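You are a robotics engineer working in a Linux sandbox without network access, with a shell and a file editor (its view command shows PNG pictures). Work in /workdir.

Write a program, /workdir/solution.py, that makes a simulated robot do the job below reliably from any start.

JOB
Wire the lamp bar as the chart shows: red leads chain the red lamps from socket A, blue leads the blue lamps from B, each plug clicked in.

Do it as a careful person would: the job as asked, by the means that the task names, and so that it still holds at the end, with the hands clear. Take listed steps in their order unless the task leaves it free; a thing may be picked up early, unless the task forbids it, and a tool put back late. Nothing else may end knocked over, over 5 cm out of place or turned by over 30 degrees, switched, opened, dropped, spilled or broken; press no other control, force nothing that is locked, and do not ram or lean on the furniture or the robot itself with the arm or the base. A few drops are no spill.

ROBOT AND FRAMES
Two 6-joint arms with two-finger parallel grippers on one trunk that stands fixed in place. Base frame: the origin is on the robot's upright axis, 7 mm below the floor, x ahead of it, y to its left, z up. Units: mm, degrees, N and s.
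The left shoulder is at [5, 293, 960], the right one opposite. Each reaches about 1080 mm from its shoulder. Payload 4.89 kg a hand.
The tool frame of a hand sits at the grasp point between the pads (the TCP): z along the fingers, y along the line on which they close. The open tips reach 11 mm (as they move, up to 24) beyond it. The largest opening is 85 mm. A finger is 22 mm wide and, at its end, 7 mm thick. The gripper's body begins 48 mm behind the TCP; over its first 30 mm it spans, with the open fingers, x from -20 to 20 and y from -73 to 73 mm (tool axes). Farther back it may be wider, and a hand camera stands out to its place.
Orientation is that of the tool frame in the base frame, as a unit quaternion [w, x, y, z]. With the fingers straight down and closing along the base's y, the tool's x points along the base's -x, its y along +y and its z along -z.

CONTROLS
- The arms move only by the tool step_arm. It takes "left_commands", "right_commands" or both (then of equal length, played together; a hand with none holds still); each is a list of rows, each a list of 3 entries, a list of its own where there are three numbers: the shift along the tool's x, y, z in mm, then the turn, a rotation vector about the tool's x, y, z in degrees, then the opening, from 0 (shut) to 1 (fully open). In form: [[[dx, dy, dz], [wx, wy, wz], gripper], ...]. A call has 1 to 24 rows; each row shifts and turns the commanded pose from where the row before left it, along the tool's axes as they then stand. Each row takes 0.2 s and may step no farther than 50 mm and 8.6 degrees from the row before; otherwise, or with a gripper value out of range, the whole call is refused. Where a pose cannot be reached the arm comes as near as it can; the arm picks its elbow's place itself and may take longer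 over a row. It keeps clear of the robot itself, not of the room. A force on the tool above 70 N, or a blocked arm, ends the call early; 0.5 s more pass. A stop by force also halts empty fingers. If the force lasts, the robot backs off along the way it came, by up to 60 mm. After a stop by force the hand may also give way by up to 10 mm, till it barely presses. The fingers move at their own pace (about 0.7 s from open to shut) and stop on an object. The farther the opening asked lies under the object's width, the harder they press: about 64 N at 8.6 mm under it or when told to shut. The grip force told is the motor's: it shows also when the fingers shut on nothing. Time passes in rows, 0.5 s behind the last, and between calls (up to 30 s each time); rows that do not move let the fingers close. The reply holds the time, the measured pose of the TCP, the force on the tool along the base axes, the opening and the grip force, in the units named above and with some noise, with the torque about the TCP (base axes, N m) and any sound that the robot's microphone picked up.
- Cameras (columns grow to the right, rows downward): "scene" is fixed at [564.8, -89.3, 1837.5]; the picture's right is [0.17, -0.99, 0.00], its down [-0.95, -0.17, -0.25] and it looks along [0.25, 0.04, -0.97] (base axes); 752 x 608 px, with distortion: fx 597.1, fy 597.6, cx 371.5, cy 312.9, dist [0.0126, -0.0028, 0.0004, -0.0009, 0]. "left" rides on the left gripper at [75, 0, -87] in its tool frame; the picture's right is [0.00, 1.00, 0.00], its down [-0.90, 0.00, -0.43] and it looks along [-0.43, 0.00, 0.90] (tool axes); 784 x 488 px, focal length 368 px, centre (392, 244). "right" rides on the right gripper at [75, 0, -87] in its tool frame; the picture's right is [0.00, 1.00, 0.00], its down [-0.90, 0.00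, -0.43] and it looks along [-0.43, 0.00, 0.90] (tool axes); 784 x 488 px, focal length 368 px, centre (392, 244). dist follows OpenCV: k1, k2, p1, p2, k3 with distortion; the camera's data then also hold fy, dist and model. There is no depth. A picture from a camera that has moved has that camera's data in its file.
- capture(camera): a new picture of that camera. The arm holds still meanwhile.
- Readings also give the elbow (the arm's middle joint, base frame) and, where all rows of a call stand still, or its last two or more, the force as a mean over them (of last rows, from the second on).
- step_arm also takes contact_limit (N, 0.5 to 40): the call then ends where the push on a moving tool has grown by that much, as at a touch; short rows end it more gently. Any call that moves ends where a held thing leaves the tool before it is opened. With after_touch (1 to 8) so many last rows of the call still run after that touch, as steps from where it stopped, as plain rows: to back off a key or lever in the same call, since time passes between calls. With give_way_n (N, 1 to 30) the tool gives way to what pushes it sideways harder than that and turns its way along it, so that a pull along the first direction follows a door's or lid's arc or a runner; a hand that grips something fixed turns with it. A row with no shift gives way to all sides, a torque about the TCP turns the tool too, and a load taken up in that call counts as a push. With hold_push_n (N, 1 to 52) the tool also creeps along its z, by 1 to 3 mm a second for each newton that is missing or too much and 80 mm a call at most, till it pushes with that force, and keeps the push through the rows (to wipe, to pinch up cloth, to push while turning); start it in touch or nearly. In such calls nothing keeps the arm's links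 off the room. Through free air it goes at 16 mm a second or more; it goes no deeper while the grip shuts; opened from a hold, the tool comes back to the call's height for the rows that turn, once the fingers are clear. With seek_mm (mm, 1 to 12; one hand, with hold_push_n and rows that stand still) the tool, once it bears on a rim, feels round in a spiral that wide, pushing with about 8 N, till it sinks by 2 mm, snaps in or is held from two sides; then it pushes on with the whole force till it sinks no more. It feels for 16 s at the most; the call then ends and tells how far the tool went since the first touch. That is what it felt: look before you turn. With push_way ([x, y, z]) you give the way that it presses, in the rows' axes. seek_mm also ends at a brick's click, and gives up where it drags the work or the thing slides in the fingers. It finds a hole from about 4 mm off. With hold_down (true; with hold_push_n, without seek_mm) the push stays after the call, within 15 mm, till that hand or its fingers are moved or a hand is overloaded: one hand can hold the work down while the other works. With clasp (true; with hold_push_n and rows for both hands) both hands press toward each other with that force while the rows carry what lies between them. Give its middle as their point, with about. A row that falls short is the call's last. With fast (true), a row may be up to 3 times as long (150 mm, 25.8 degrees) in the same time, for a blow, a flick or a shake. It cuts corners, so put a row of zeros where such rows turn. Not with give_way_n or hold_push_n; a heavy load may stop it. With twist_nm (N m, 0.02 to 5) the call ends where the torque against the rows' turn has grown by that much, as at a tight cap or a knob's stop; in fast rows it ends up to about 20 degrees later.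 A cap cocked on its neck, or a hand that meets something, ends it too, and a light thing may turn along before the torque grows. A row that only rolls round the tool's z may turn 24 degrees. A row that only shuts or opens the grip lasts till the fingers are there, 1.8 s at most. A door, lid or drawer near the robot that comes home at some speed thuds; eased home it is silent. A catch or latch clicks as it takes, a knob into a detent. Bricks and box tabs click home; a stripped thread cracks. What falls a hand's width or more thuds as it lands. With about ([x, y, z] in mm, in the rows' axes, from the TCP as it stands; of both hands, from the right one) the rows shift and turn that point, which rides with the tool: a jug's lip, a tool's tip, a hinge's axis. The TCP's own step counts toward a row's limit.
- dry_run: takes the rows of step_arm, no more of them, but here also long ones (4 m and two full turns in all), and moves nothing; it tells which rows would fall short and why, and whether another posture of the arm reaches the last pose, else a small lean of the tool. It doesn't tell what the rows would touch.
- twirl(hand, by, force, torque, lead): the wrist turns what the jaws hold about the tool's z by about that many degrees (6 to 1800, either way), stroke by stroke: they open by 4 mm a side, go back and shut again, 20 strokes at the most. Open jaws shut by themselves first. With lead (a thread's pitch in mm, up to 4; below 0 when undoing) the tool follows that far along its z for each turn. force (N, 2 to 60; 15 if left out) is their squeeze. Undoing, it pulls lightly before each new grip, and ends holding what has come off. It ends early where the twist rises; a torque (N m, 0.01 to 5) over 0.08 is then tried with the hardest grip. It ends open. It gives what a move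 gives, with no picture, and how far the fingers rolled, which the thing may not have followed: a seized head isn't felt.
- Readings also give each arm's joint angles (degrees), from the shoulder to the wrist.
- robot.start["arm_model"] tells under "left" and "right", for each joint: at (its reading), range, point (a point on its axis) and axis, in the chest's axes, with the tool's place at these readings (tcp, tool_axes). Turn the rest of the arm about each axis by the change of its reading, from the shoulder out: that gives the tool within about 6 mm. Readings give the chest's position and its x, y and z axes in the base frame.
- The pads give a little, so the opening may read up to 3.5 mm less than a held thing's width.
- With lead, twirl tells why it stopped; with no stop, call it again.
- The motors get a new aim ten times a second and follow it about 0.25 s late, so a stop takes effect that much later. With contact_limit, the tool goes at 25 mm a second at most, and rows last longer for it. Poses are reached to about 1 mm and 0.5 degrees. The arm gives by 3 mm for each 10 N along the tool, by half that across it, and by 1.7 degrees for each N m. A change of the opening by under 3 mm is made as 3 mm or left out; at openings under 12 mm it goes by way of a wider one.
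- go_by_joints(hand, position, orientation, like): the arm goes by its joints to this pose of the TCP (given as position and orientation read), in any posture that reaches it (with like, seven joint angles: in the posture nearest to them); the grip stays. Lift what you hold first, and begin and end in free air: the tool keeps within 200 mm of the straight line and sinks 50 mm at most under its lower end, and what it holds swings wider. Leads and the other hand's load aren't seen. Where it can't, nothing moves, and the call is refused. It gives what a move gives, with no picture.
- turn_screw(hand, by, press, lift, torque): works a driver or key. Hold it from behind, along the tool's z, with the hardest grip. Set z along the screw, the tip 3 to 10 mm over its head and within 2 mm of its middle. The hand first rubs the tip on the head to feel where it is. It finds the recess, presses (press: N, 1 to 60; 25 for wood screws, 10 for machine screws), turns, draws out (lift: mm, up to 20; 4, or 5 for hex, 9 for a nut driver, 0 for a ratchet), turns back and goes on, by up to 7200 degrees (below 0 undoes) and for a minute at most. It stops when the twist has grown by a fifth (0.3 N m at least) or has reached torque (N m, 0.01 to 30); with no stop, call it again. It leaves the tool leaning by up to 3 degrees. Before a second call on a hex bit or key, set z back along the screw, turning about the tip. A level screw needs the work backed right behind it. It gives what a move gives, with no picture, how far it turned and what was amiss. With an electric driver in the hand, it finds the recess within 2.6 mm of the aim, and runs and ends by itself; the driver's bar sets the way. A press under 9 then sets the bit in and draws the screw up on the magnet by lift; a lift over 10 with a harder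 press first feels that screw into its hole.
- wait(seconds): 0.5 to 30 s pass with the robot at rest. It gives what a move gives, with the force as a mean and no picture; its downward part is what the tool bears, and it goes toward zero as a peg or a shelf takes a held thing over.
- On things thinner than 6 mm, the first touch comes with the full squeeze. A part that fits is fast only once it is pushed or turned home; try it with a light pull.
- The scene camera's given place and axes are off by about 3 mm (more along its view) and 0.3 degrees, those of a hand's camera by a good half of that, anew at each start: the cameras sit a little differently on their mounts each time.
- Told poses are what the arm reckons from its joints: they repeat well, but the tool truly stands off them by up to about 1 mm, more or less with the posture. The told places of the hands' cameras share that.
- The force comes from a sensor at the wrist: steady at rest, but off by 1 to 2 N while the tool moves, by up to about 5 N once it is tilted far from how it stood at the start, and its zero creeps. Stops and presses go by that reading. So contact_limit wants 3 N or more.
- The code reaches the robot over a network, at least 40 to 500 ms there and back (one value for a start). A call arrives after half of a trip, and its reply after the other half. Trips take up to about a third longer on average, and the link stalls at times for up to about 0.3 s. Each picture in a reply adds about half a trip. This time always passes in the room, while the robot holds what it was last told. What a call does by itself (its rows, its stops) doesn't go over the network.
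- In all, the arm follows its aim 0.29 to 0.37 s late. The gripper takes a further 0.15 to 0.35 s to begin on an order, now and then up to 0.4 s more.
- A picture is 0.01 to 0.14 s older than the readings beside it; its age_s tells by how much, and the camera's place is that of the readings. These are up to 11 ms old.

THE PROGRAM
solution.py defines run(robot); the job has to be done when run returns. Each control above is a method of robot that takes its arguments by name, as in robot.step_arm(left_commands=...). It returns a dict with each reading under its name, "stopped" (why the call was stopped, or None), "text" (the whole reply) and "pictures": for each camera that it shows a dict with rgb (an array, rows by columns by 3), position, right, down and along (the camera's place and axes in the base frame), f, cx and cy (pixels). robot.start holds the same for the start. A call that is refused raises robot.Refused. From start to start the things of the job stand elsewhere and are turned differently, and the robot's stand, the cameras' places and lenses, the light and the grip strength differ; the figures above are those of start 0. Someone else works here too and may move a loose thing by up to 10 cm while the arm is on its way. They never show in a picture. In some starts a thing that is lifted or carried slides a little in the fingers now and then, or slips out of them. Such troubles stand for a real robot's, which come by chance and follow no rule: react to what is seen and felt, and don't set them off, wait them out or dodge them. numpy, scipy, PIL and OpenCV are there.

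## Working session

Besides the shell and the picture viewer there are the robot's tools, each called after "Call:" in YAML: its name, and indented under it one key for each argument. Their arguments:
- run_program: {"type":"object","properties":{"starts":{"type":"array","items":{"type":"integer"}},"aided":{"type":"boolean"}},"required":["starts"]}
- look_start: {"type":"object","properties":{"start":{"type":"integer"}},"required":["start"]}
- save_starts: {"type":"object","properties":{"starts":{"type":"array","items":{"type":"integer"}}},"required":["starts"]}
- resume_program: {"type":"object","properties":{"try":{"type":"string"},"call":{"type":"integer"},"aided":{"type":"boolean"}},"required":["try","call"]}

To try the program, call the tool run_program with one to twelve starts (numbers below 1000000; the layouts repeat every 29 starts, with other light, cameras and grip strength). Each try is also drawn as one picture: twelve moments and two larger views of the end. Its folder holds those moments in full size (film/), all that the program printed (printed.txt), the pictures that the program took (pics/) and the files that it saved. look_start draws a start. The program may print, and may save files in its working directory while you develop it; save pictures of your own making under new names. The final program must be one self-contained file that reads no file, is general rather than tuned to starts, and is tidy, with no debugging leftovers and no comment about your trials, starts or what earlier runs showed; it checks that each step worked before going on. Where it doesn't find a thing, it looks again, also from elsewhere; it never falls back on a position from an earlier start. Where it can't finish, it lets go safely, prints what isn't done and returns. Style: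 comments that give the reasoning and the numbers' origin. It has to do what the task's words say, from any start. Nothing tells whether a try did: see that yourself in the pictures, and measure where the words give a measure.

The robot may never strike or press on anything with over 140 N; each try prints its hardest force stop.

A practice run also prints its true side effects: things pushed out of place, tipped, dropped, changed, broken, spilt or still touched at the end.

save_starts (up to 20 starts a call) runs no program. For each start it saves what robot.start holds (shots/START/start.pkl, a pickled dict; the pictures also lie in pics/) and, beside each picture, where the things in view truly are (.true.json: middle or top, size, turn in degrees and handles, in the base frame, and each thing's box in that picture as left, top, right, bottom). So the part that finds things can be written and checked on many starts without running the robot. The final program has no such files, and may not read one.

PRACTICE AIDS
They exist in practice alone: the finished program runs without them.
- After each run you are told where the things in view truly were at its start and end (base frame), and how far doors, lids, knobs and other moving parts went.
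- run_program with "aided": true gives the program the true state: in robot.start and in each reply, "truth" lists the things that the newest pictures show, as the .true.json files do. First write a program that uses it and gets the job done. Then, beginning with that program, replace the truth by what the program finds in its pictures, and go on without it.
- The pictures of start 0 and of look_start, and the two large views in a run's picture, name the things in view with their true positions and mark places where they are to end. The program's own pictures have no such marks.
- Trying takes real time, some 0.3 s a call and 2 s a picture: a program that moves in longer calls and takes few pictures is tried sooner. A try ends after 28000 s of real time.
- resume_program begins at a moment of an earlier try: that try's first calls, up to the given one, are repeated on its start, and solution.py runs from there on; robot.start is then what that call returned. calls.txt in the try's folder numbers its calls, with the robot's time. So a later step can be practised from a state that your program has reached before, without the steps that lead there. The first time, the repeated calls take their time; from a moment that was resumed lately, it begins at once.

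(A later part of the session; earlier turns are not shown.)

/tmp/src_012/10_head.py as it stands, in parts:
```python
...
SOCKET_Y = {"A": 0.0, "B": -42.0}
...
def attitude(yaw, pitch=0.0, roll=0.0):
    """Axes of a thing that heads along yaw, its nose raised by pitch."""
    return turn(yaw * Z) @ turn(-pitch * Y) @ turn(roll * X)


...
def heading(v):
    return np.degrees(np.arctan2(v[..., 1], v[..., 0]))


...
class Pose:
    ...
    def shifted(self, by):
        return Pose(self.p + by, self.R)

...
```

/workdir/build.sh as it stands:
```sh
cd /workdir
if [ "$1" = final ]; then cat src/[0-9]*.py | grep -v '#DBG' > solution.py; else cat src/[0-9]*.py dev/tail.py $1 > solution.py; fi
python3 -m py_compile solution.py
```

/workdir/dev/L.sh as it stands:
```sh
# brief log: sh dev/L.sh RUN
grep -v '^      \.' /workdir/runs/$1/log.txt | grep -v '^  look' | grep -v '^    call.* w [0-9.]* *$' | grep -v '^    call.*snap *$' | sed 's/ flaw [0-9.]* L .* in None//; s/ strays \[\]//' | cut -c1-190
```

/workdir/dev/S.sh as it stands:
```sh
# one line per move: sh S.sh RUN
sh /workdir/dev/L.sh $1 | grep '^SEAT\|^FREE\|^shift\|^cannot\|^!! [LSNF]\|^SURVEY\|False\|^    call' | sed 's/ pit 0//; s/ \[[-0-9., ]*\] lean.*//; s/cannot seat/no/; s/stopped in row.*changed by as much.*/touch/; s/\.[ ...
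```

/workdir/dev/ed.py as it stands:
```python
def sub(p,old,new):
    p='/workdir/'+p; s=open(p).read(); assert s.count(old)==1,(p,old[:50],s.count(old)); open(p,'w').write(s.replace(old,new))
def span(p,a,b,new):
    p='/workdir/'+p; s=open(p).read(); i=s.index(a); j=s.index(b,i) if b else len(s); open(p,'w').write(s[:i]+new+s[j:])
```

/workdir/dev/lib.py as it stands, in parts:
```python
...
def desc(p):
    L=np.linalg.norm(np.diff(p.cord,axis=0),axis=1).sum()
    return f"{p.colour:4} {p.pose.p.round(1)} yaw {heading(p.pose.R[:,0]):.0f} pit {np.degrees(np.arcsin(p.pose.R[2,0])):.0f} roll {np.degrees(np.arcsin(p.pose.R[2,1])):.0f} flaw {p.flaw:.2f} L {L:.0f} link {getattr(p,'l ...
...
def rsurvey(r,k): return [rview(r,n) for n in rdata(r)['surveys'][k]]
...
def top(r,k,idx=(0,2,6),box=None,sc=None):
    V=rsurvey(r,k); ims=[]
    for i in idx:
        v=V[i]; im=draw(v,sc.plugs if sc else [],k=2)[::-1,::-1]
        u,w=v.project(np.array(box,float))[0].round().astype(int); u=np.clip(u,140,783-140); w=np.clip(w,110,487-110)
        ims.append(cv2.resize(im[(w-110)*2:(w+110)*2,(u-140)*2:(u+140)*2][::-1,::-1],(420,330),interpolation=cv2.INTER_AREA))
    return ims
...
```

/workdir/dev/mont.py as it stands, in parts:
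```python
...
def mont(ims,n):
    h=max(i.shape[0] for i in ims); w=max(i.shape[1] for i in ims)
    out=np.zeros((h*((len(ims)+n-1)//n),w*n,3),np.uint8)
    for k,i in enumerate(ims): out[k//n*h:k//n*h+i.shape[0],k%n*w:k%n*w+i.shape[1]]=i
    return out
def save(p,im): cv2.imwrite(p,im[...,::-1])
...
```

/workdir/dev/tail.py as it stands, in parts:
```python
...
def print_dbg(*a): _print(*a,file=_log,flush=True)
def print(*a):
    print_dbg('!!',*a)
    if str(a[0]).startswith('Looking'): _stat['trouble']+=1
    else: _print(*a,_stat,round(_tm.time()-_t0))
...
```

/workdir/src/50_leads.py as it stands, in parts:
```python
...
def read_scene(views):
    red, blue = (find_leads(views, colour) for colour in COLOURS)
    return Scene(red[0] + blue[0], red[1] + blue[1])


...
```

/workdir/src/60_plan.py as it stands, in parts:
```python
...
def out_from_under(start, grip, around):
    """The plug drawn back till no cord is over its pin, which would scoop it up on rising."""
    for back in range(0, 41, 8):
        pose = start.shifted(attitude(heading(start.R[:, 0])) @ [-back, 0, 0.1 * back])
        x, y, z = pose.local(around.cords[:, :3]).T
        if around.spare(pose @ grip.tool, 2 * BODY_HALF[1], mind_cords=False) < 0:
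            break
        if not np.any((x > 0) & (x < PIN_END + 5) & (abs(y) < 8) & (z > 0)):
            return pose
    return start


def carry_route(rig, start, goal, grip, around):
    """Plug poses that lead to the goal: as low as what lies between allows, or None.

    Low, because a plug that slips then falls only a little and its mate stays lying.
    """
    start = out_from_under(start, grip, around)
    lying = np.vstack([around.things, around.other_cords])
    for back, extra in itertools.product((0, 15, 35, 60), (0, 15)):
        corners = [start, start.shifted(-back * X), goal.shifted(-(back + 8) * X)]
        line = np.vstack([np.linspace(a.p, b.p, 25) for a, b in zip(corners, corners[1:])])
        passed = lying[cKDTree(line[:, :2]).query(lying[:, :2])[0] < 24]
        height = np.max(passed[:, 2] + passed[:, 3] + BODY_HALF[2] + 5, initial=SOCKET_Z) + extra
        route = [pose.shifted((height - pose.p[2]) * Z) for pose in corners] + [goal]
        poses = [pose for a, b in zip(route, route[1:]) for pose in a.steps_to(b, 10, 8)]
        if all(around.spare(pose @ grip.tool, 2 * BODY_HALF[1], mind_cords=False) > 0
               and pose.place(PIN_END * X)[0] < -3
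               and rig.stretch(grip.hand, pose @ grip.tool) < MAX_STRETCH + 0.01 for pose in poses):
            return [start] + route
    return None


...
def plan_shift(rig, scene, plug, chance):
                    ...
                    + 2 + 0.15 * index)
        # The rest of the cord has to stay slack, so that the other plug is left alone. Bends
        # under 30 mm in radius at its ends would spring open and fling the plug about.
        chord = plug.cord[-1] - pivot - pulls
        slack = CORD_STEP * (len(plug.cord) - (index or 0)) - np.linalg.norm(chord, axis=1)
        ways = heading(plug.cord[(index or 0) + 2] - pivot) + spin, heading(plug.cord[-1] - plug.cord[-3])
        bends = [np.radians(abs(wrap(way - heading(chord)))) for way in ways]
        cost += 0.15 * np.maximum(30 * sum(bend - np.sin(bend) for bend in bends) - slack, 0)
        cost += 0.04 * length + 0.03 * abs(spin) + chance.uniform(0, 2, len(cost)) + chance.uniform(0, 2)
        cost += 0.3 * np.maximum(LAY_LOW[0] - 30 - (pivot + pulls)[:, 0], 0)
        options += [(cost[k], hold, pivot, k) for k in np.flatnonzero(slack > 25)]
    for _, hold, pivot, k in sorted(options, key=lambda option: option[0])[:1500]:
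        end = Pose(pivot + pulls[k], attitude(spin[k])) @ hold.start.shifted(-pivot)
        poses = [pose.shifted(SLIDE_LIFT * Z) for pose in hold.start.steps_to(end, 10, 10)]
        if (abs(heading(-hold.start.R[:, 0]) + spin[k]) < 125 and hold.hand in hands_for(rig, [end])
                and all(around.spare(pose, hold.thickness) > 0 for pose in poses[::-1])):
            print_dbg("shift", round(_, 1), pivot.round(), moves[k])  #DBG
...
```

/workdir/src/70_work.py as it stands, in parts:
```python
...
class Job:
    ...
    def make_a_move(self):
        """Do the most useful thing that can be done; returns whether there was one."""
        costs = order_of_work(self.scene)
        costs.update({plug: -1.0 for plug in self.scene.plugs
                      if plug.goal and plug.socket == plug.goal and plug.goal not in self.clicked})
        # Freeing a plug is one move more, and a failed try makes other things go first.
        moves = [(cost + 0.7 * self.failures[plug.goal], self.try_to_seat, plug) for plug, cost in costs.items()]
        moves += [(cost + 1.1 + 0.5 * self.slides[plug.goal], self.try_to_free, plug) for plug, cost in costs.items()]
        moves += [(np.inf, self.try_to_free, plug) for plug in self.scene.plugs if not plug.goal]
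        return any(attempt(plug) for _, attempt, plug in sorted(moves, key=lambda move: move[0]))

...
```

```bash
cd /workdir/dev; for s in 25 22; do sh S.sh 013_start$s; echo; done; grep -h '!! Look' ../runs/013_*/log.txt | sort | uniq -c
```

```text
S0 !! FAULT moved red  [-77, -84, 7] yaw -25 goal 1 IN [-21. -88.   0.] 7
    call 27 34.0 left [-131, 30, 24] F [-0, 0, 0] w 12.7  touch
S1 !! FAULT moved red  [-47, -478, 7] yaw 46 goal 5 IN [-28.  73.   0.] 21
    call 50 74.5 right [-168, -552, 24] F [0, 0, 1] w 12.3  touch
S2 SEAT red  [-62, -18, 7] yaw 24 goal A left 24
!! FAULT slid [-3.9  0.   2] -5.7
S3 no 1 OUT grip; SEAT blue [-111, -603, 7] yaw 44 goal 4 OUT right 24
!! FAULT drop [ -62. -477.   56.]
!! Looking again: slipped (injected)
S4 S5(14v 12p 6l) S6(18v 12p 6l) no 1 OUT grip; SEAT blue [-75, -642, 7] yaw -36 goal 6 IN right 24
!! FAULT slid [0.4 0.  3] -8.7
    call 145 248.4 right [-60, -580, 31] F [0, 0, 0] w 14.1  touch
!! Looking again: the plug has slid in the fingers
S7 S8(14v 12p 6l) S9(18v 12p 6l) no 1 OUT grip; SEAT blue [-89, -107, 7] yaw 8 goal B left 24
S10 S11(14v 12p 6l) S12(18v 12p 6l) SEAT red  [-81, -245, 7] yaw -2 goal 3 IN left 24
!! FAULT slid [1.3 0.  1] -3.4
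S13 S14(14v 12p 6l) S15(18v 12p 6l) SEAT blue [-100, -178, 7] yaw -54 goal 2 IN left 24
!! FAULT slid [-1.6  0.   4] 8.0
    call 266 471.6 left [-103, -173, 32] F [0, 0, 0] w 14.1  touch
    call 268 474.0 left [-103, -164, 32] F [-0, -0, 0] w 14.1  touch
!! Looking again: touch
S16 S17(14v 12p 6l) S18(18v 12p 6l) SEAT blue [-84, -349, 7] yaw -1 goal 2 OUT left 24
S19 S20(14v 12p 6l) S21(18v 12p 6l) SEAT red  [-59, -82, 7] yaw -21 goal 1 IN left 24
!! FAULT slid [1.4 0.  3] 6.9
S22 S23(14v 12p 6l) S24(18v 12p 6l) SEAT blue [-74, -384, 7] yaw -40 goal 4 IN right 22
!! FAULT drop [ -79. -380.   56.]
!! Looking again: slipped (injected)
S25 S26(14v 12p 6l) S27(18v 12p 6l) SEAT blue [-99, -169, 7] yaw -54 goal 2 IN left 24
S28 S29(14v 12p 6l) S30(18v 12p 6l) SEAT red  [-84, -208, 7] yaw 32 goal 1 OUT left 19
!! FAULT drop [ -73. -183.   69.]
!! Looking again: slipped (injected)
S31 S32(14v 12p 6l) S33(18v 12p 6l) SEAT blue [-56, -580, 7] yaw -3 goal 6 IN right 24
S34 S35(14v 12p 6l) S36(18v 12p 6l) SEAT red  [-108, -409, 7] yaw 16 goal 3 OUT right 24
S37 S38(14v 12p 6l) S39(18v 12p 6l) SEAT blue [-71, -378, 7] yaw -45 goal 4 IN right 24
S40 S41(14v 12p 6l) S42(18v 12p 6l) SEAT red  [-63, -169, 17] yaw 38 pit -9 goal 1 OUT left 19
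S43 S44(14v 12p 6l) S45(18v 12p 6l) SEAT blue [-52, -477, 21] yaw 27 pit -1 goal 4 OUT right 24
S46 SEAT red  [-53, -476, 7] yaw -27 goal 5 IN right 24
S47 

S0 !! FAULT moved red  [-108, -286, 7] yaw 5 goal 3 IN [ 18. -58.   0.] -46
    call 27 34.0 left [-201, -199, 24] F [-0, -0, 1] w 13.3  touch
S1 !! FAULT moved red  [-67, -304, 7] yaw -7 goal 1 OUT [-45. -51.   0.] 1
    call 50 78.5 left [-178, -241, 24] F [0, 0, 1] w 12.5  touch
S2 SEAT red  [-109, -57, 7] yaw -23 goal 1 IN left 24
S3 SEAT red  [-48, -2, 7] yaw 12 goal A left 24
S4 SEAT blue [-114, -145, 7] yaw -21 goal B left 19
!! FAULT drop [-83. -97.  67.]
!! Looking again: slipped (injected)
S5 SEAT blue [-131, -175, 7] yaw -33 goal 2 IN left 24
!! FAULT slid [0.8 0.  2] 4.5
S6 no 1 OUT grip; SEAT blue [-192, -591, 7] yaw -7 goal 6 IN right 24
!! FAULT slid [0.4 0.  2] -8.2
    call 185 324.7 right [-79, -609, 31] F [-0, -0, 0] w 13.9  touch
!! Looking again: the plug has slid in the fingers
S7 no 1 OUT grip; no B grip; SEAT blue [-199, -350, 7] yaw 66 goal 2 OUT left 24
!! FAULT slid [2.5 0.  1] -1.9
S8 SEAT blue [-91, -351, 9] yaw -19 pit -5 goal 4 IN right 19
S9 no 1 OUT grip; SEAT red  [-53, -474, 7] yaw 1 goal 3 OUT right 24
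!! FAULT slid [-0.3  0.   0] -4.4
S10 SEAT red  [-71, -514, 7] yaw -58 goal 5 IN right 24
!! FAULT drop [ -46. -489.   56.]
!! Looking again: slipped (injected)
S11 no 1 OUT grip; SEAT red  [-27, -461, 7] yaw -29 goal 5 IN right 24
!! FAULT slid [2.5 0.  1] 3.2
S12 no 1 OUT grip; SEAT blue [-108, -560, 7] yaw -22 goal 4 OUT right 24
S13 no 1 OUT grip; SEAT blue [-81, -586, 7] yaw -38 goal 6 IN right 24
S14 no 1 OUT grip; no B grip; shift 9.0 [-139. -127.   12.] [220.  80.   0.] FREE blue [-79, -81, 10] yaw 33 pit -11 goal B True
    call 395 706.5 left [-185, -165, 36] F [0, 0, 0] w 2.0  touch
!! Looking again: touch
S15 SEAT blue [-138, -110, 8] yaw 58 pit 5 goal B left 24
S16 no 1 OUT grip; shift 15.4 [-159. -283.    3.] [240. 110.   0.] FREE red  [-97, -303, 7] yaw 17 goal 1 OUT True
    call 442 795.7 left [-159, -283, 24] F [0, 0, 1] w 12.8  touch
S17 no 1 OUT grip; shift 12.4 [-216. -374.    3.] [300.  80.   0.] FREE red  [-151, -363, 9] yaw 53 pit -2 goal 1 OUT True
    call 465 838.8 right [-215, -374, 24] F [-0, -0, 0] w 12.5  touch
S18 no 1 OUT grip; no 3 IN grip; shift 27.1 [-154. -470.    3.] [220.  80.  35.] FREE red  [-117, -384, 7] yaw 87 goal 3 IN True
    call 488 880.1 right [-154, -470, 24] F [-0, 0, 0] w 12.8  touch
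S19 no 3 IN grip; no 1 OUT grip; shift 35.3 [-209. -508.    1.] [320. 140.   0.] FREE red  [-193, -430, 7] yaw 95 goal 3 IN True
    call 511 924.5 right [-208, -507, 24] F [-0, 0, 0] w 12.8  touch
S20 SEAT red  [-180, -505, 7] yaw 136 pit 4 goal 1 OUT right 24
!! FAULT drop [ -96. -287.   71.]
!! Looking again: slipped (injected)
S21 SEAT red  [-85, -292, 9] yaw 58 pit -2 goal 1 OUT left 24
S22 SEAT red  [-155, -236, 7] yaw -58 goal 3 IN right 24
S23 

     13 !! Looking again: slipped (injected)
      2 !! Looking again: stopped in row 2 (left hand): the force on the tool changed by as much as was asked; the commanded pose now lies on the row's line, as far along as the tool got
      1 !! Looking again: stopped in row 2 (right hand): the force on the tool changed by as much as was asked; the commanded pose now lies on the row's line, as far along as the tool got
      1 !! Looking again: stopped in row 3 (left hand): the force on the tool changed by as much as was asked; the commanded pose now lies on the row's line, as far along as the tool got
      1 !! Looking again: stopped in row 3 (right hand): the force on the tool changed by as much as was asked; the commanded pose now lies on the row's line, as far along as the tool got
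      1 !! Looking again: stopped in row 7 (left hand): the force on the tool changed by as much as was asked; the commanded pose now lies on the row's line, as far along as the tool got
      3 !! Looking again: the plug has slid in the fingers
```

```bash
cd /workdir/dev; cat ../runs/013_*/log.txt | grep '^!! FAULT slid\|^inhand\|^pressed\|^SURVEY\|^!! Look' | awk '/FAULT slid/{on=1; printf "\n%s | ",$0; next} /^SURVEY/{on=0} on{printf "%s | ",$0}' | sed 's/!! FAULT slid//; s/ off [^|]*//g; s/pressed//g'| cut -c1-200
```

```text
 [1.  0.  2.5] -5.5 | inhand [-2.2  0.1 -1.8] [0.  8.5 0.3] 0.09 |  4 IN True 35.0 sunk 8.1| 
 [-1.9  0.   2.4] -8.3 | inhand [ 0.6  0.3 -0.3] [-0.2 10.  -0.4] 0.06 | !! Looking again: the plug has slid in the fingers | 
 [-0.4  0.   2.6] 4.0 | inhand [-0.1 -0.4 -0.8] [-0.1 -0.1 -0.2] 0.05 |  4 OUT True 35.0 sunk 7.7| 
 [0.7 0.  2.1] 3.6 | inhand [-0.1 -0.2 -1.5] [ 0.  -1.3  0.1] 0.07 |  6 IN True 35.0 sunk 7.7| 
 [-4.   0.   3.4] -7.1 | !! Looking again: stopped in row 2 (left hand): the force on the tool changed by as much as was asked; the commanded pose now lies on the row's line, as far along as the tool 
 [1.5 0.  3.3] 8.4 | !! Looking again: stopped in row 3 (right hand): the force on the tool changed by as much as was asked; the commanded pose now lies on the row's line, as far along as the tool got
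 [1.8 0.  0.8] 3.6 | inhand [-2.  -0.4 -0.8] [ 0. -1.  0.] 0.04 |  4 OUT True 35.0 sunk 7.6| 
 [2.4 0.  1.8] -5.4 | inhand [-2.7  0.3 -1.4] [0.1 6.7 1.1] 0.05 |  B True 35.0 sunk 7.2| 
 [0.8 0.  2.3] 4.5 | inhand [-2.8 -0.1 -0.2] [-0.  -1.2 -0.1] 0.1 |  2 IN True 35.0 sunk 7.7| 
 [0.4 0.  2.8] -8.2 | inhand [-1.   0.  -2.5] [ 0.  10.3 -0. ] 0.14 | !! Looking again: the plug has slid in the fingers | 
 [2.5 0.  1.7] -1.9 | inhand [-3.  -0.3 -0.5] [-0.2  4.5 -0.1] 0.09 |  2 OUT True 20.0 sunk 7.1| 
 [-0.3  0.   0.9] -4.4 | inhand [ 1.3 -0.  -1.5] [-0.   5.4 -0.1] 0.12 |  3 OUT True 20.0 sunk 6.1| 
 [2.5 0.  1.5] 3.2 | inhand [-0.1  0.1 -2.6] [-0.1 -2.3 -0.2] 0.15 |  5 IN True 35.0 sunk 9.9| 
 [-1.6  0.   1.6] 2.3 | inhand [-0.3 -0.2 -0. ] [ 0.1 -0.2 -0.3] 0.12 |  1 IN True 35.0 sunk 8.5| 
 [-2.9  0.   1.6] -0.2 | inhand [ 1.4 -0.2  1.1] [ 0.1  2.  -0.1] 0.16 |  A False 35.0 sunk 1.0|  A True 35.0 sunk 7.8| 
 [0.1 0.  1.8] 1.5 | inhand [ 0.7 -0.1 -1.3] [-0.   0.8  0.3] 0.08 |  6 IN True 35.0 sunk 8.1| 
 [-1.7  0.   2.8] 4.5 | inhand [-1.1 -0.5 -0.6] [ 0.2 -0.4 -0.4] 0.1 |  3 IN True 35.0 sunk 8.5| 
 [-3.1  0.   1.9] -8.5 | !! Looking again: stopped in row 2 (right hand): the force on the tool changed by as much as was asked; the commanded pose now lies on the row's line, as far along as the tool
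 [0.2 0.  0.7] -1.0 | inhand [-0.2  0.1 -0.8] [-0.   2.5  0.3] 0.06 |  3 IN True 20.0 sunk 5.4| 
 [0.  0.  3.9] 7.5 | !! Looking again: stopped in row 2 (left hand): the force on the tool changed by as much as was asked; the commanded pose now lies on the row's line, as far along as the tool got 
 [-2.6  0.   2.8] -3.0 | inhand [ 1.4 -0.2 -1.5] [-0.1  5.1  0.2] 0.14 |  5 IN True 35.0 sunk 8.9| 
 [-0.2  0.   3.8] -6.8 | inhand [-2.   0.1 -2. ] [-0.2  9.5  0.3] 0.07 |  1 IN True 20.0 sunk 6.5| 
 [-3.9  0.   2.1] -5.7 | inhand [1.1 0.4 1.2] [-0.4  8.   0.2] 0.1 |  A True 20.0 sunk 8.1| 
 [0.4 0.  3.5] -8.7 | inhand [-1.2 -0.1 -2.3] [-0.  10.9  0.1] 0.12 | !! Looking again: the plug has slid in the fingers | 
 [1.3 0.  1.6] -3.4 | inhand [-0.5  0.5 -1.1] [-0.2  4.4  0.2] 0.06 |  3 IN True 20.0 sunk 6.2| 
 [-1.6  0.   4.1] 8.0 | !! Looking again: stopped in row 3 (left hand): the force on the tool changed by as much as was asked; the commanded pose now lies on the row's line, as far along as the tool g
 [1.4 0.  3.4] 6.9 | inhand [-1.9  0.5 -1.4] [-0.1 -3.4 -0. ] 0.08 |  1 IN True 20.0 sunk 5.6| 
```

```bash
cd /workdir/dev; for s in 19 20 22 23 24 25; do grep -v '^      \.' ../runs/013_start$s/log.txt | grep -B12 '^!! Looking again: stopped' | grep 'call\|FAULT' | cut -c1-100 | head -6; echo; done | head -30; cat > a.py <<'E'
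from lib import *
ims=[]
for k in (4,22):
    V=rsurvey('013_start25',k); sc=read_scene(V)
    for p in sc.plugs:
        if not p.traced: print(desc(p))
    ims+=top('013_start25',k,idx=(1,3,5),box=[-110,-560,0],sc=sc)
for k in (16,17,18,19,20,21):
    ims+=top('013_start22',k,idx=(3,),box=[-140,-400,0])
save('/workdir/v/a.png',mont(ims,3))
E
python3 a.py
```

```text
    call 208 430.8 left [-171.0, -111.5, 82.0] F [0.4, -0.2, 0.0] w 24.4   
    call 210 434.7 left [-162.5, -96.2, 29.9] F [0.5, 0.1, -0.4] w 24.4   
    call 211 436.3 left [-162.6, -96.2, 29.9] F [0.6, -0.1, -0.1] w 14.0   
    call 212 437.9 left [-161.9, -93.7, 31.4] F [0.6, 0.5, -0.3] w 14.0  stopped in row 2 (left hand
    call 213 439.6 left [-171.7, -94.4, 31.6] F [0.8, 0.3, -1.0] w 14.0   
    call 214 441.0 left [-171.6, -94.4, 31.5] F [1.0, 0.4, -0.2] w 14.0  stopped in row 1 (left hand

    call 392 698.3 left [-139.9, -127.8, 82.8] F [0.5, 0.6, 0.4] w 12.8   
    call 393 701.2 left [-139.3, -126.9, 27.4] F [0.4, 0.5, 0.4] w 12.8   
    call 394 702.6 left [-139.2, -126.8, 27.4] F [0.7, 0.2, 0.2] w 2.0   
    call 395 706.5 left [-185.8, -165.9, 36.3] F [0.9, 0.4, 0.6] w 2.0  stopped in row 7 (left hand)
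    call 396 707.9 left [-185.8, -165.3, 35.2] F [0.4, 0.6, 0.5] w 12.8   
    call 397 711.0 left [-186.0, -165.5, 89.9] F [0.8, 0.7, -0.2] w 12.8   

    call 452 855.1 right [-167.1, -420.6, 78.9] F [-0.3, 0.2, -0.4] w 23.5   
    call 454 858.5 right [-150.9, -427.6, 28.1] F [-0.2, 0.7, -0.3] w 23.5   
    call 455 860.4 right [-150.9, -427.7, 28.3] F [-0.3, 0.3, 0.2] w 14.0   
    call 456 861.7 right [-145.1, -429.2, 30.3] F [0.0, 1.2, 0.6] w 14.0  stopped in row 2 (right ha
    call 457 862.9 right [-145.1, -429.2, 30.3] F [-0.4, 1.2, 0.9] w 14.0   
    call 458 864.2 right [-145.1, -429.2, 30.3] F [-0.3, 0.6, 0.6] w 14.0  stopped in row 1 (right h

    call 258 443.2 left [-102.5, -64.4, 87.5] F [-0.4, 0.3, 0.1] w 24.4   
    call 260 446.3 left [-94.2, -67.3, 32.8] F [-0.4, 0.4, -0.1] w 24.4   
    call 261 447.9 left [-94.1, -67.2, 32.8] F [-0.5, 0.1, 0.6] w 14.0   
    call 262 449.0 left [-94.9, -66.2, 33.0] F [-0.3, 0.3, -0.3] w 14.0  stopped in row 2 (left hand
    call 263 450.7 left [-95.1, -46.8, 32.8] F [-0.9, -0.4, 0.1] w 14.0   
    call 264 451.9 left [-95.1, -46.9, 32.8] F [-0.6, -0.3, 0.2] w 14.0  stopped in row 1 (left hand

    call 262 465.5 left [-103.8, -171.9, 86.1] F [-0.2, -0.1, 0.1] w 23.9   
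red  [-110.  -410.5    7. ] yaw 15 pit 0 roll 0 flaw 0.59 L 258 link -1 alt 999 z 3..7 None
red  [ -54.9 -475.2    7. ] yaw 19 pit 0 roll 0 flaw 0.00 L 258 link -1 alt 999 z 3..7 None
red  [-110.  -410.7    7. ] yaw 13 pit 0 roll 0 flaw 0.45 L 258 link -1 alt 999 z 1..7 None
red  [ -55.2 -476.2    7. ] yaw 16 pit 0 roll 0 flaw 0.00 L 258 link -1 alt 999 z 1..7 None
```

View /workdir/v/a.png

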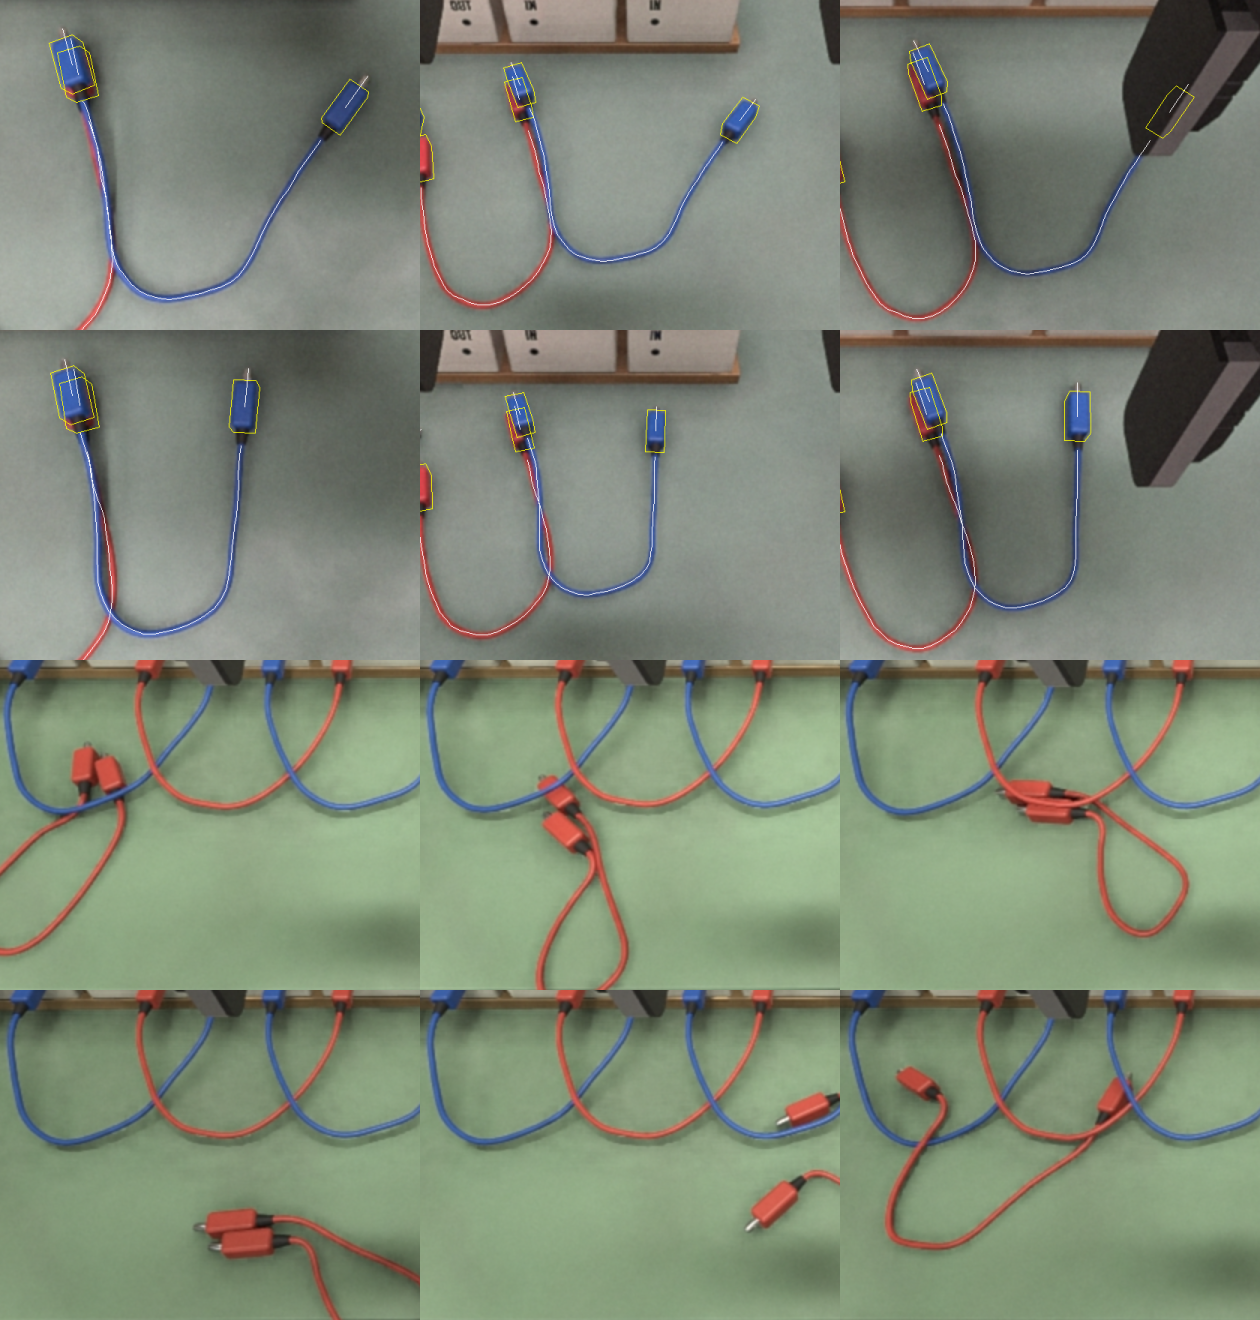

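```bash
cd /workdir/dev; cat > b.py <<'E'
from ed import *
sub('src/60_plan.py',"""    for back in range(0, 41, 8):
        pose = start.shifted(attitude(heading(start.R[:, 0])) @ [-back, 0, 0.1 * back])
""","""    for back in range(0, 41, 8):
        pose = start.shifted(-back * attitude(heading(start.R[:, 0]))[:, 0])
""")
sub('src/60_plan.py',"start = out_from_under(start, grip, around)","start = out_from_under(start.shifted(3 * Z), grip, around)")
sub('src/60_plan.py',"""        cost += 0.04 * length""","""        # Pulled across the other half of its own cord, a plug would sweep its mate along.
        far_half = cKDTree(plug.cord[min((index or 0) + 12, len(plug.cord) - 1):, :2])
        swept = np.linspace(0 * pulls, pulls, 15) + pivot
        cost += 10 * (far_half.query(swept[..., :2])[0].min(axis=0) < 8)
        cost += 0.04 * length""")
span('src/70_work.py',"        # Freeing a plug is one move more","        moves += [(np.inf","""        moves = []
        for plug, cost in costs.items():
            # Freeing a plug is one move more, unless its own mate is in the way: those two
            # have to be parted anyhow. A failed try makes other things go first.
            extra = 1.1 if np.linalg.norm(plug.pose.p - plug.mate.pose.p) > 22 else 0.1
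            moves += [(cost + 0.7 * self.failures[plug.goal], self.try_to_seat, plug),
                      (cost + extra + 0.5 * self.slides[plug.goal], self.try_to_free, plug)]
""")
E
python3 b.py; cat > t_fault2.py <<'E'

# ---- fault injection 2 (development only)
_c=Counter()
_bfb=bar_from_bulbs
def bar_from_bulbs(views):
    r=_bfb(views[3:]) if len(views)>3 else None
    print_dbg('!! FAULT bulbs',len(views),r and r.p.round(),r and round(heading(r.R[:,0]),1))
    return r if len(views)>=12 else None
_press=press
def press(rig,hand,force):
    r=_press(rig,hand,force)
    if r:
        _c['click']+=1
        if _c['click']==4: print_dbg('!! FAULT deaf'); return False
    return r
_tts=Job.try_to_seat
def _ftts(job,plug):
    names=sorted(SOCKET_Y,key=SOCKET_Y.get)
    if not _c['wrong'] and _c['click']>=1:
        free=[n for n in names if n!=plug.goal and n not in job.clicked]
        g=plug.goal; plug.goal=min(free,key=lambda n:abs(SOCKET_Y[n]-SOCKET_Y[g])); print_dbg('!! FAULT wrong',g,plug.goal)
        r=_tts(job,plug); _c['wrong']=r; plug.goal=g; return r
    if _c['click']>=6 and not _c['moved']:
        _c['moved']=1; plug.pose=plug.pose.shifted(np.array([-9.,9,0])); print_dbg('!! FAULT moved')
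    r=_tts(job,plug)
    if r and _c['click']>=9 and not _c['forget']:
        _c['forget']=1; job.clicked.discard(plug.goal); print_dbg('!! FAULT forget',plug.goal)
    return r
Job.try_to_seat=_ftts
E
cd ..; sh build.sh dev/t_fault2.py && echo ok
```

```text
ok
```

Call:
run_program:
  starts: [26,27,28,21]

```text
start 26: the program ran to its end; ended at 964 s after 486 calls; force stops 0; side effects: none; picture: runs/014_start26/film.png
truly, at the start (base frame, mm): red plug lead middle [636.0, 181.0, 745.0]; red barrel plug middle [717.0, 214.0, 750.0], turned -90.0 degrees; red barrel plug middle [721.0, 187.0, 750.0], turned -62.0 degrees; red plug lead middle [721.0, -15.0, 751.0]; red barrel plug middle [819.0, -9.0, 751.0], turned -89.0 degrees; red barrel plug middle [762.0, 21.0, 750.0], turned -27.0 degrees; red plug lead middle [755.0, -186.0, 748.0]; red barrel plug middle [849.0, -202.0, 750.0], turned -118.0 degrees; red barrel plug middle [807.0, -262.0, 750.0], turned -123.0 degrees; blue plug lead middle [765.0, 128.0, 746.0]; blue barrel plug middle [847.0, 166.0, 750.0], turned -108.0 degrees; blue barrel plug middle [851.0, 105.0, 750.0], turned -79.0 degrees; blue plug lead middle [755.0, -108.0, 746.0]; blue barrel plug middle [850.0, -72.0, 750.0], turned -86.0 degrees; blue barrel plug middle [831.0, -157.0, 750.0], turned -92.0 degrees; blue plug lead middle [686.0, -379.0, 746.0]
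truly, at the end (base frame, mm): red plug lead middle [795.0, 177.0, 765.0]; red barrel plug middle [877.0, 231.0, 779.0], turned -89.0 degrees; red barrel plug middle [879.0, 126.0, 778.0], turned -89.0 degrees; red plug lead middle [804.0, 9.0, 765.0]; red barrel plug middle [881.0, 84.0, 779.0], turned -88.0 degrees; red barrel plug middle [884.0, -64.0, 778.0], turned -89.0 degrees; red plug lead middle [809.0, -185.0, 767.0]; red barrel plug middle [885.0, -106.0, 779.0], turned -89.0 degrees; red barrel plug middle [888.0, -254.0, 779.0], turned -89.0 degrees; blue plug lead middle [816.0, -92.0, 768.0]; blue barrel plug middle [886.0, -159.0, 779.0], turned -89.0 degrees; blue barrel plug middle [882.0, -12.0, 779.0], turned -86.0 degrees; blue plug lead middle [801.0, 109.0, 769.0]; blue barrel plug middle [878.0, 189.0, 779.0], turned -88.0 degrees; blue barrel plug middle [882.0, 31.0, 779.0], turned -88.0 degrees; blue plug lead middle [809.0, -279.0, 766.0]
All six leads are wired and clicked in. {'seat': 14, 'slide': 2, 'trouble': 1, 'extra': 2} 967

start 27: the program ran to its end; ended at 986 s after 543 calls; force stops 0; side effects: none; picture: runs/014_start27/film.png
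truly, at the start (base frame, mm): red plug lead middle [637.0, 219.0, 741.0]; red barrel plug middle [721.0, 259.0, 745.0], turned -88.0 degrees; red barrel plug middle [726.0, 183.0, 745.0], turned -88.0 degrees; red plug lead middle [706.0, 40.0, 741.0]; red barrel plug middle [784.0, 90.0, 745.0], turned -78.0 degrees; red barrel plug middle [797.0, 25.0, 745.0], turned -78.0 degrees; red plug lead middle [699.0, -220.0, 741.0]; red barrel plug middle [760.0, -163.0, 745.0], turned -73.0 degrees; red barrel plug middle [787.0, -192.0, 745.0], turned -48.0 degrees; blue plug lead middle [582.0, 99.0, 737.0]; blue barrel plug middle [652.0, 128.0, 745.0], turned -82.0 degrees; blue barrel plug middle [680.0, 96.0, 745.0], turned -81.0 degrees; blue plug lead middle [735.0, -46.0, 741.0]; blue barrel plug middle [833.0, -15.0, 745.0], turned -107.0 degrees; blue barrel plug middle [798.0, -125.0, 745.0], turned -110.0 degrees; blue plug lead middle [704.0, -354.0, 742.0]
truly, at the end (base frame, mm): red plug lead middle [735.0, 257.0, 758.0]; red barrel plug middle [813.0, 317.0, 774.0], turned -84.0 degrees; red barrel plug middle [824.0, 212.0, 774.0], turned -84.0 degrees; red plug lead middle [757.0, 89.0, 763.0]; red barrel plug middle [828.0, 171.0, 774.0], turned -84.0 degrees; red barrel plug middle [843.0, 23.0, 774.0], turned -84.0 degrees; red plug lead middle [777.0, -96.0, 762.0]; red barrel plug middle [848.0, -18.0, 774.0], turned -84.0 degrees; red barrel plug middle [863.0, -166.0, 774.0], turned -84.0 degrees; blue plug lead middle [747.0, 190.0, 764.0]; blue barrel plug middle [817.0, 275.0, 774.0], turned -84.0 degrees; blue barrel plug middle [834.0, 118.0, 774.0], turned -84.0 degrees; blue plug lead middle [767.0, -8.0, 761.0]; blue barrel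 plug middle [838.0, 76.0, 774.0], turned -84.0 degrees; blue barrel plug middle [853.0, -71.0, 774.0], turned -84.0 degrees; blue plug lead middle [786.0, -193.0, 763.0]
All six leads are wired and clicked in. {'seat': 17, 'slide': 2, 'trouble': 3, 'extra': 0} 945

start 28: the program ran to its end; ended at 1576 s after 826 calls; force stops 0; side effects: none; picture: runs/014_start28/film.png
truly, at the start (base frame, mm): red plug lead middle [560.0, 290.0, 734.0]; red barrel plug middle [655.0, 301.0, 746.0], turned -75.0 degrees; red barrel plug middle [626.0, 240.0, 746.0], turned -105.0 degrees; red plug lead middle [713.0, 35.0, 742.0]; red barrel plug middle [751.0, 112.0, 746.0], turned -58.0 degrees; red barrel plug middle [798.0, 77.0, 746.0], turned -32.0 degrees; red plug lead middle [565.0, -179.0, 742.0]; red barrel plug middle [662.0, -151.0, 746.0], turned -86.0 degrees; red barrel plug middle [638.0, -199.0, 746.0], turned -90.0 degrees; blue plug lead middle [686.0, 209.0, 748.0]; blue barrel plug middle [778.0, 184.0, 748.0], turned -99.0 degrees; blue barrel plug middle [755.0, 208.0, 746.0], turned -76.0 degrees; blue plug lead middle [695.0, -58.0, 743.0]; blue barrel plug middle [769.0, -109.0, 746.0], turned -143.0 degrees; blue barrel plug middle [743.0, -127.0, 746.0], turned -119.0 degrees; blue plug lead middle [624.0, -292.0, 742.0]
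truly, at the end (base frame, mm): red plug lead middle [753.0, 245.0, 757.0]; red barrel plug middle [840.0, 288.0, 775.0], turned -96.0 degrees; red barrel plug middle [828.0, 184.0, 775.0], turned -95.0 degrees; red plug lead middle [740.0, 79.0, 757.0]; red barrel plug middle [824.0, 142.0, 775.0], turned -96.0 degrees; red barrel plug middle [809.0, -5.0, 775.0], turned -96.0 degrees; red plug lead middle [718.0, -112.0, 761.0]; red barrel plug middle [804.0, -47.0, 775.0], turned -96.0 degrees; red barrel plug middle [788.0, -194.0, 775.0], turned -97.0 degrees; blue plug lead middle [750.0, 179.0, 766.0]; blue barrel plug middle [835.0, 247.0, 776.0], turned -96.0 degrees; blue barrel plug middle [818.0, 89.0, 775.0], turned -96.0 degrees; blue plug lead middle [727.0, -22.0, 762.0]; blue barrel plug middle [814.0, 48.0, 775.0], turned -96.0 degrees; blue barrel plug middle [798.0, -100.0, 775.0], turned -96.0 degrees; blue plug lead middle [707.0, -206.0, 763.0]
All six leads are wired and clicked in. {'seat': 16, 'slide': 14, 'trouble': 2, 'extra': 4} 1501

start 21: the program ran to its end; ended at 1036 s after 602 calls; force stops 0; side effects: none; picture: runs/014_start21/film.png
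truly, at the start (base frame, mm): red plug lead middle [670.0, 310.0, 750.0]; red barrel plug middle [774.0, 316.0, 754.0], turned -107.0 degrees; red barrel plug middle [727.0, 241.0, 754.0], turned -114.0 degrees; red plug lead middle [646.0, 12.0, 752.0]; red barrel plug middle [698.0, 81.0, 754.0], turned -63.0 degrees; red barrel plug middle [745.0, 31.0, 755.0], turned -64.0 degrees; red plug lead middle [637.0, -162.0, 753.0]; red barrel plug middle [695.0, -196.0, 754.0], turned -130.0 degrees; red barrel plug middle [730.0, -178.0, 755.0], turned -112.0 degrees; blue plug lead middle [689.0, 164.0, 751.0]; blue barrel plug middle [744.0, 190.0, 754.0], turned -112.0 degrees; blue barrel plug middle [786.0, 159.0, 755.0], turned -115.0 degrees; blue plug lead middle [681.0, -40.0, 751.0]; blue barrel plug middle [774.0, -7.0, 754.0], turned -74.0 degrees; blue barrel plug middle [732.0, -125.0, 754.0], turned -126.0 degrees; blue plug lead middle [805.0, -363.0, 750.0]
truly, at the end (base frame, mm): red plug lead middle [774.0, 91.0, 772.0]; red barrel plug middle [836.0, 9.0, 782.0], turned -91.0 degrees; red barrel plug middle [835.0, 156.0, 783.0], turned -89.0 degrees; red plug lead middle [750.0, 248.0, 772.0]; red barrel plug middle [833.0, 303.0, 782.0], turned -90.0 degrees; red barrel plug middle [834.0, 198.0, 783.0], turned -90.0 degrees; red plug lead middle [759.0, -111.0, 772.0]; red barrel plug middle [836.0, -34.0, 783.0], turned -89.0 degrees; red barrel plug middle [837.0, -181.0, 783.0], turned -90.0 degrees; blue plug lead middle [759.0, 170.0, 773.0]; blue barrel plug middle [833.0, 261.0, 783.0], turned -89.0 degrees; blue barrel plug middle [835.0, 104.0, 783.0], turned -90.0 degrees; blue plug lead middle [758.0, -12.0, 770.0]; blue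 barrel plug middle [835.0, 62.0, 783.0], turned -90.0 degrees; blue barrel plug middle [837.0, -86.0, 783.0], turned -90.0 degrees; blue plug lead middle [757.0, -202.0, 772.0]
All six leads are wired and clicked in. {'seat': 15, 'slide': 4, 'trouble': 2, 'extra': 8} 1101
```

```bash
cd /workdir/dev; sh S.sh 014_start28 | grep -v 'w 1[23].. *touch'; echo; for s in 26 27 21; do sh S.sh 014_start$s | grep '!!\|False' | cut -c1-130; echo; done
```

```text
!! FAULT bulbs 3 None None
!! FAULT bulbs 6 [862. 286. 735.] -5.9
!! FAULT bulbs 9 [863. 287. 734.] -5.8
!! FAULT bulbs 12 [863. 287. 734.] -5.8
S0 S1(14v 12p 6l) SEAT red  [-145, -455, 7] yaw 10 goal 3 OUT right 24
S2 S3(14v 12p 6l) !! FAULT wrong 5 IN 4 OUT
SEAT red  [-113, -485, 7] yaw -74 goal 4 OUT right 24
S4 S5(14v 12p 6l) SEAT red  [-15, -431, 36] yaw -0 pit -2 flaw 0.47 L 265 link 5 alt 999 in 4 OUT goal 5 IN right 24
    call 123 216.3 right [-35, -431, 57] F [1, 0, 0] w 13.9 pop  
S6 S7(14v 12p 6l) no 3 IN grip; SEAT red  [-199, -6, 7] yaw 20 goal A left 24
!! FAULT deaf
pressed A False 52.0 sunk 7.6 off [15.6 -0.4  0]
    call 168 307.7 left [-36, 0, 55] F [0, 0, 0] w 13.9 pop  
!! Looking again: no click at socket A
S8 no 3 IN grip; SEAT red  [-85, -184, 7] yaw 39 goal 1 OUT left 24
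S9 SEAT red  [-26, -208, 7] yaw 22 goal 3 IN left 24
S10 !! FAULT moved
SEAT blue [-52, -393, 7] yaw -47 goal 2 OUT left 19
!! Looking again: the plug is no longer where it was seen
S11 no B grip; SEAT blue [-43, -403, 7] yaw -47 goal 2 OUT left 22
S12 SEAT blue [-33, -426, 7] yaw -32 goal 4 IN right 24
S13 SEAT blue [-91, -607, 7] yaw -24 goal 4 OUT right 22
!! FAULT forget 4 OUT
S14 SEAT blue [-16, -431, 36] yaw 0 pit -1 flaw 0.64 L 266 link 7 alt 999 in 4 OUT goal 4 OUT right 24
    call 347 649.0 right [-36, -431, 56] F [0, 0, 0] w 13.9 pop  
S15 SEAT blue [-86, -581, 7] yaw -54 goal 6 IN right 24
S16 no B grip; SEAT red  [-56, 0, 7] yaw 0 goal A left 24
S17 no B grip; no 2 IN grip; shift 10.6 [-141.  -91.   11.] [120. 110.   0.] FREE blue [-65, -109, 8] yaw -2 pit -8 goal B True
S18 no B grip; no 2 IN grip; shift 15.6 [-189.  -34.    4.] [260.  80.   0.] FREE blue [-118, -9, 8] yaw 19 pit -5 goal 2 IN True
S19 no B grip; no 2 IN grip; shift 16.9 [-195.  -83.    7.] [80. 80.  0.] FREE blue [-138, -101, 7] yaw -10 goal B True
S20 no B grip; no 2 IN grip; shift 16.8 [-197.  -38.    4.] [280.  80.   0.] FREE blue [-125, -5, 7] yaw 25 goal 2 IN True
S21 no B grip; no 2 IN grip; shift 9.4 [-185.  -77.    6.] [100.  80.   0.] FREE blue [-110, -98, 7] yaw -10 goal B True
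S22 no B grip; no 2 IN grip; shift 18.0 [-184.  -35.    5.] [280.  80.   0.] FREE blue [-126, -10, 8] yaw 24 pit -5 goal 2 IN True
S23 no B grip; no 2 IN grip; shift 8.3 [-187.  -81.    5.] [100.  80.   0.] FREE blue [-113, -107, 7] yaw -11 goal B True
S24 no B grip; no 2 IN grip; no 1 IN grip; shift 17.4 [-187.  -38.    4.] [280.  80.   0.] FREE blue [-127, -14, 8] yaw 23 pit -5 goal 2 IN True
S25 no 2 IN grip; no B grip; SEAT red  [-259, 5, 7] yaw -132 goal 1 IN left 24
S26 no B grip; no 2 IN grip; shift 8.5 [-201.  -78.    4.] [80. 80.  0.] FREE blue [-115, -111, 8] yaw -13 pit -5 goal B True
S27 no B grip; no 2 IN grip; shift 10.5 [-167.  -22.    6.] [120.  80.   0.] FREE blue [-131, -70, 8] yaw -47 pit -7 goal B True
S28 no B grip; no 2 IN grip; shift 30.4 [-226.   22.    4.] [340.  20.   0.] FREE blue [-150, 14, 7] yaw -7 goal 2 IN True
S29 no B grip; no 2 IN grip; shift 24.8 [-197.   16.    4.] [280. 140.   0.] FREE blue [-130, 13, 7] yaw -2 goal 2 IN True
S30 no 2 IN grip; no B grip; shift 8.1 [-162. -111.    6.] [220.  55. -35.] FREE blue [-151, -70, 7] yaw 75 goal 2 IN True
S31 SEAT blue [-160, -126, 7] yaw 29 goal 2 IN left 24
S32 no B grip; shift 7.0 [-144.  -88.   13.] [40. 20.  0.] FREE blue [-113, -75, 9] yaw 21 pit -8 goal B True
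S33 SEAT blue [-110, -42, 7] yaw 62 goal B left 19
S34 

!! FAULT bulbs 3 None None
!! FAULT bulbs 6 [902. 232. 741.] 1.5
!! FAULT bulbs 9 [901. 232. 741.] 1.5
!! FAULT bulbs 12 [902. 232. 741.] 1.5
S1 !! FAULT wrong 2 IN 2 OUT
!! FAULT deaf
pressed 5 IN False 52.0 sunk 9.8 off [14.7  0.6 -0. ]
!! Looking again: no click at socket 5 IN
S6 !! FAULT moved
!! FAULT forget 1 IN

!! FAULT bulbs 3 None None
!! FAULT bulbs 6 [830. 318. 736.] 6.5
!! FAULT bulbs 9 [831. 317. 736.] 6.4
!! FAULT bulbs 12 [831. 318. 735.] 6.4
S1 !! FAULT wrong 1 IN 1 OUT
!! FAULT deaf
pressed 1 OUT False 52.0 sunk 7.9 off [14.5  0.   0]
!! Looking again: no click at socket 1 OUT
S6 !! FAULT moved
!! Looking again: the plug is no longer where it was seen
!! Looking again: the left hand fell short of its goal
!! FAULT forget 5 IN

!! FAULT bulbs 3 None None
!! FAULT bulbs 6 [852. 305. 744.] 0.4
!! FAULT bulbs 9 [853. 305. 744.] 0.4
!! FAULT bulbs 12 [853. 305. 743.] 0.4
S1 !! FAULT wrong 1 IN 1 OUT
!! FAULT deaf
pressed 5 IN False 52.0 sunk 12.8 off [19.7  0.7 -0]
!! Looking again: no click at socket 5 IN
S12 !! FAULT moved
!! Looking again: the plug is no longer where it was seen
!! FAULT forget A
```

```bash
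cd /workdir/dev; grep -v '^      \.' ../runs/014_start27/log.txt | grep -B16 'fell short' | cut -c1-170; cat > a.py <<'E'
from lib import *
ims=[]
for k in (0,16,17,18,19,20,24,25,27,30,31,32):
    V=rsurvey('014_start28',k); v=V[2]
    im=v.rgb[::-1,::-1][60:420,170:640].copy(); cv2.putText(im,str(k),(5,25),0,0.8,(255,255,0),2); ims.append(im)
save('/workdir/v/a.png',mont(ims,4))
E
python3 a.py
```

```text
    call 263 466.5 right [-33.1, -580.4, 55.4] F [-1.0, -0.1, 1.3] w 14.0   
    call 264 468.5 right [-28.2, -580.5, 55.8] F [-3.7, 0.8, 0.8] w 14.0   
    call 265 470.6 right [-24.3, -580.0, 55.4] F [-17.3, 0.4, 3.0] w 14.0   
    call 266 472.6 right [-19.3, -579.8, 55.8] F [-32.3, 0.7, 4.7] w 14.0 snap  
pressed 6 IN True 35.0 sunk 8.9 off [14.4  0.2 -0.3]
    call 267 474.6 right [-19.8, -580.0, 55.2] F [-4.2, 1.0, 0.8] w 14.0   
    call 268 475.9 right [-19.9, -579.6, 56.2] F [-0.4, -0.5, 0.6] w 23.8   
    call 269 479.0 right [-49.8, -580.7, 89.6] F [-0.5, -0.0, 1.1] w 23.8   
    call 270 480.7 right [-49.7, -580.7, 89.7] F [-0.6, -0.2, 0.8] w 60.5   
    call 271 486.0 right [-70.4, -579.8, 199.9] F [-1.0, -0.6, 0.8] w 60.5   
SURVEY 9 views 8 plugs 12 leads 6 flaw 1.86 link 69 alt 999 strays []
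SEAT red  [-58.3, -270.4, 12.4] yaw -31 pit -25 flaw 1.86 L 280 link 69 alt 999 in None goal 3 IN left 24 [-5.5, 0.0, 19.7] lean 10 h 36.0 back 3.0
    call 285 506.2 left [-43.2, -281.3, 125.5] F [-0.2, 0.3, 0.5] w 23.8   
    call 286 507.5 left [-50.1, -281.1, 125.5] F [-0.3, 0.1, 0.3] w 23.8   
    call 287 509.1 left [-50.0, -281.1, 125.3] F [-0.3, 0.3, 0.0] w 60.5   
    call 288 513.1 left [-69.9, -281.6, 200.3] F [-0.2, 0.6, -0.2] w 60.5   
!! Looking again: the left hand fell short of its goal
```

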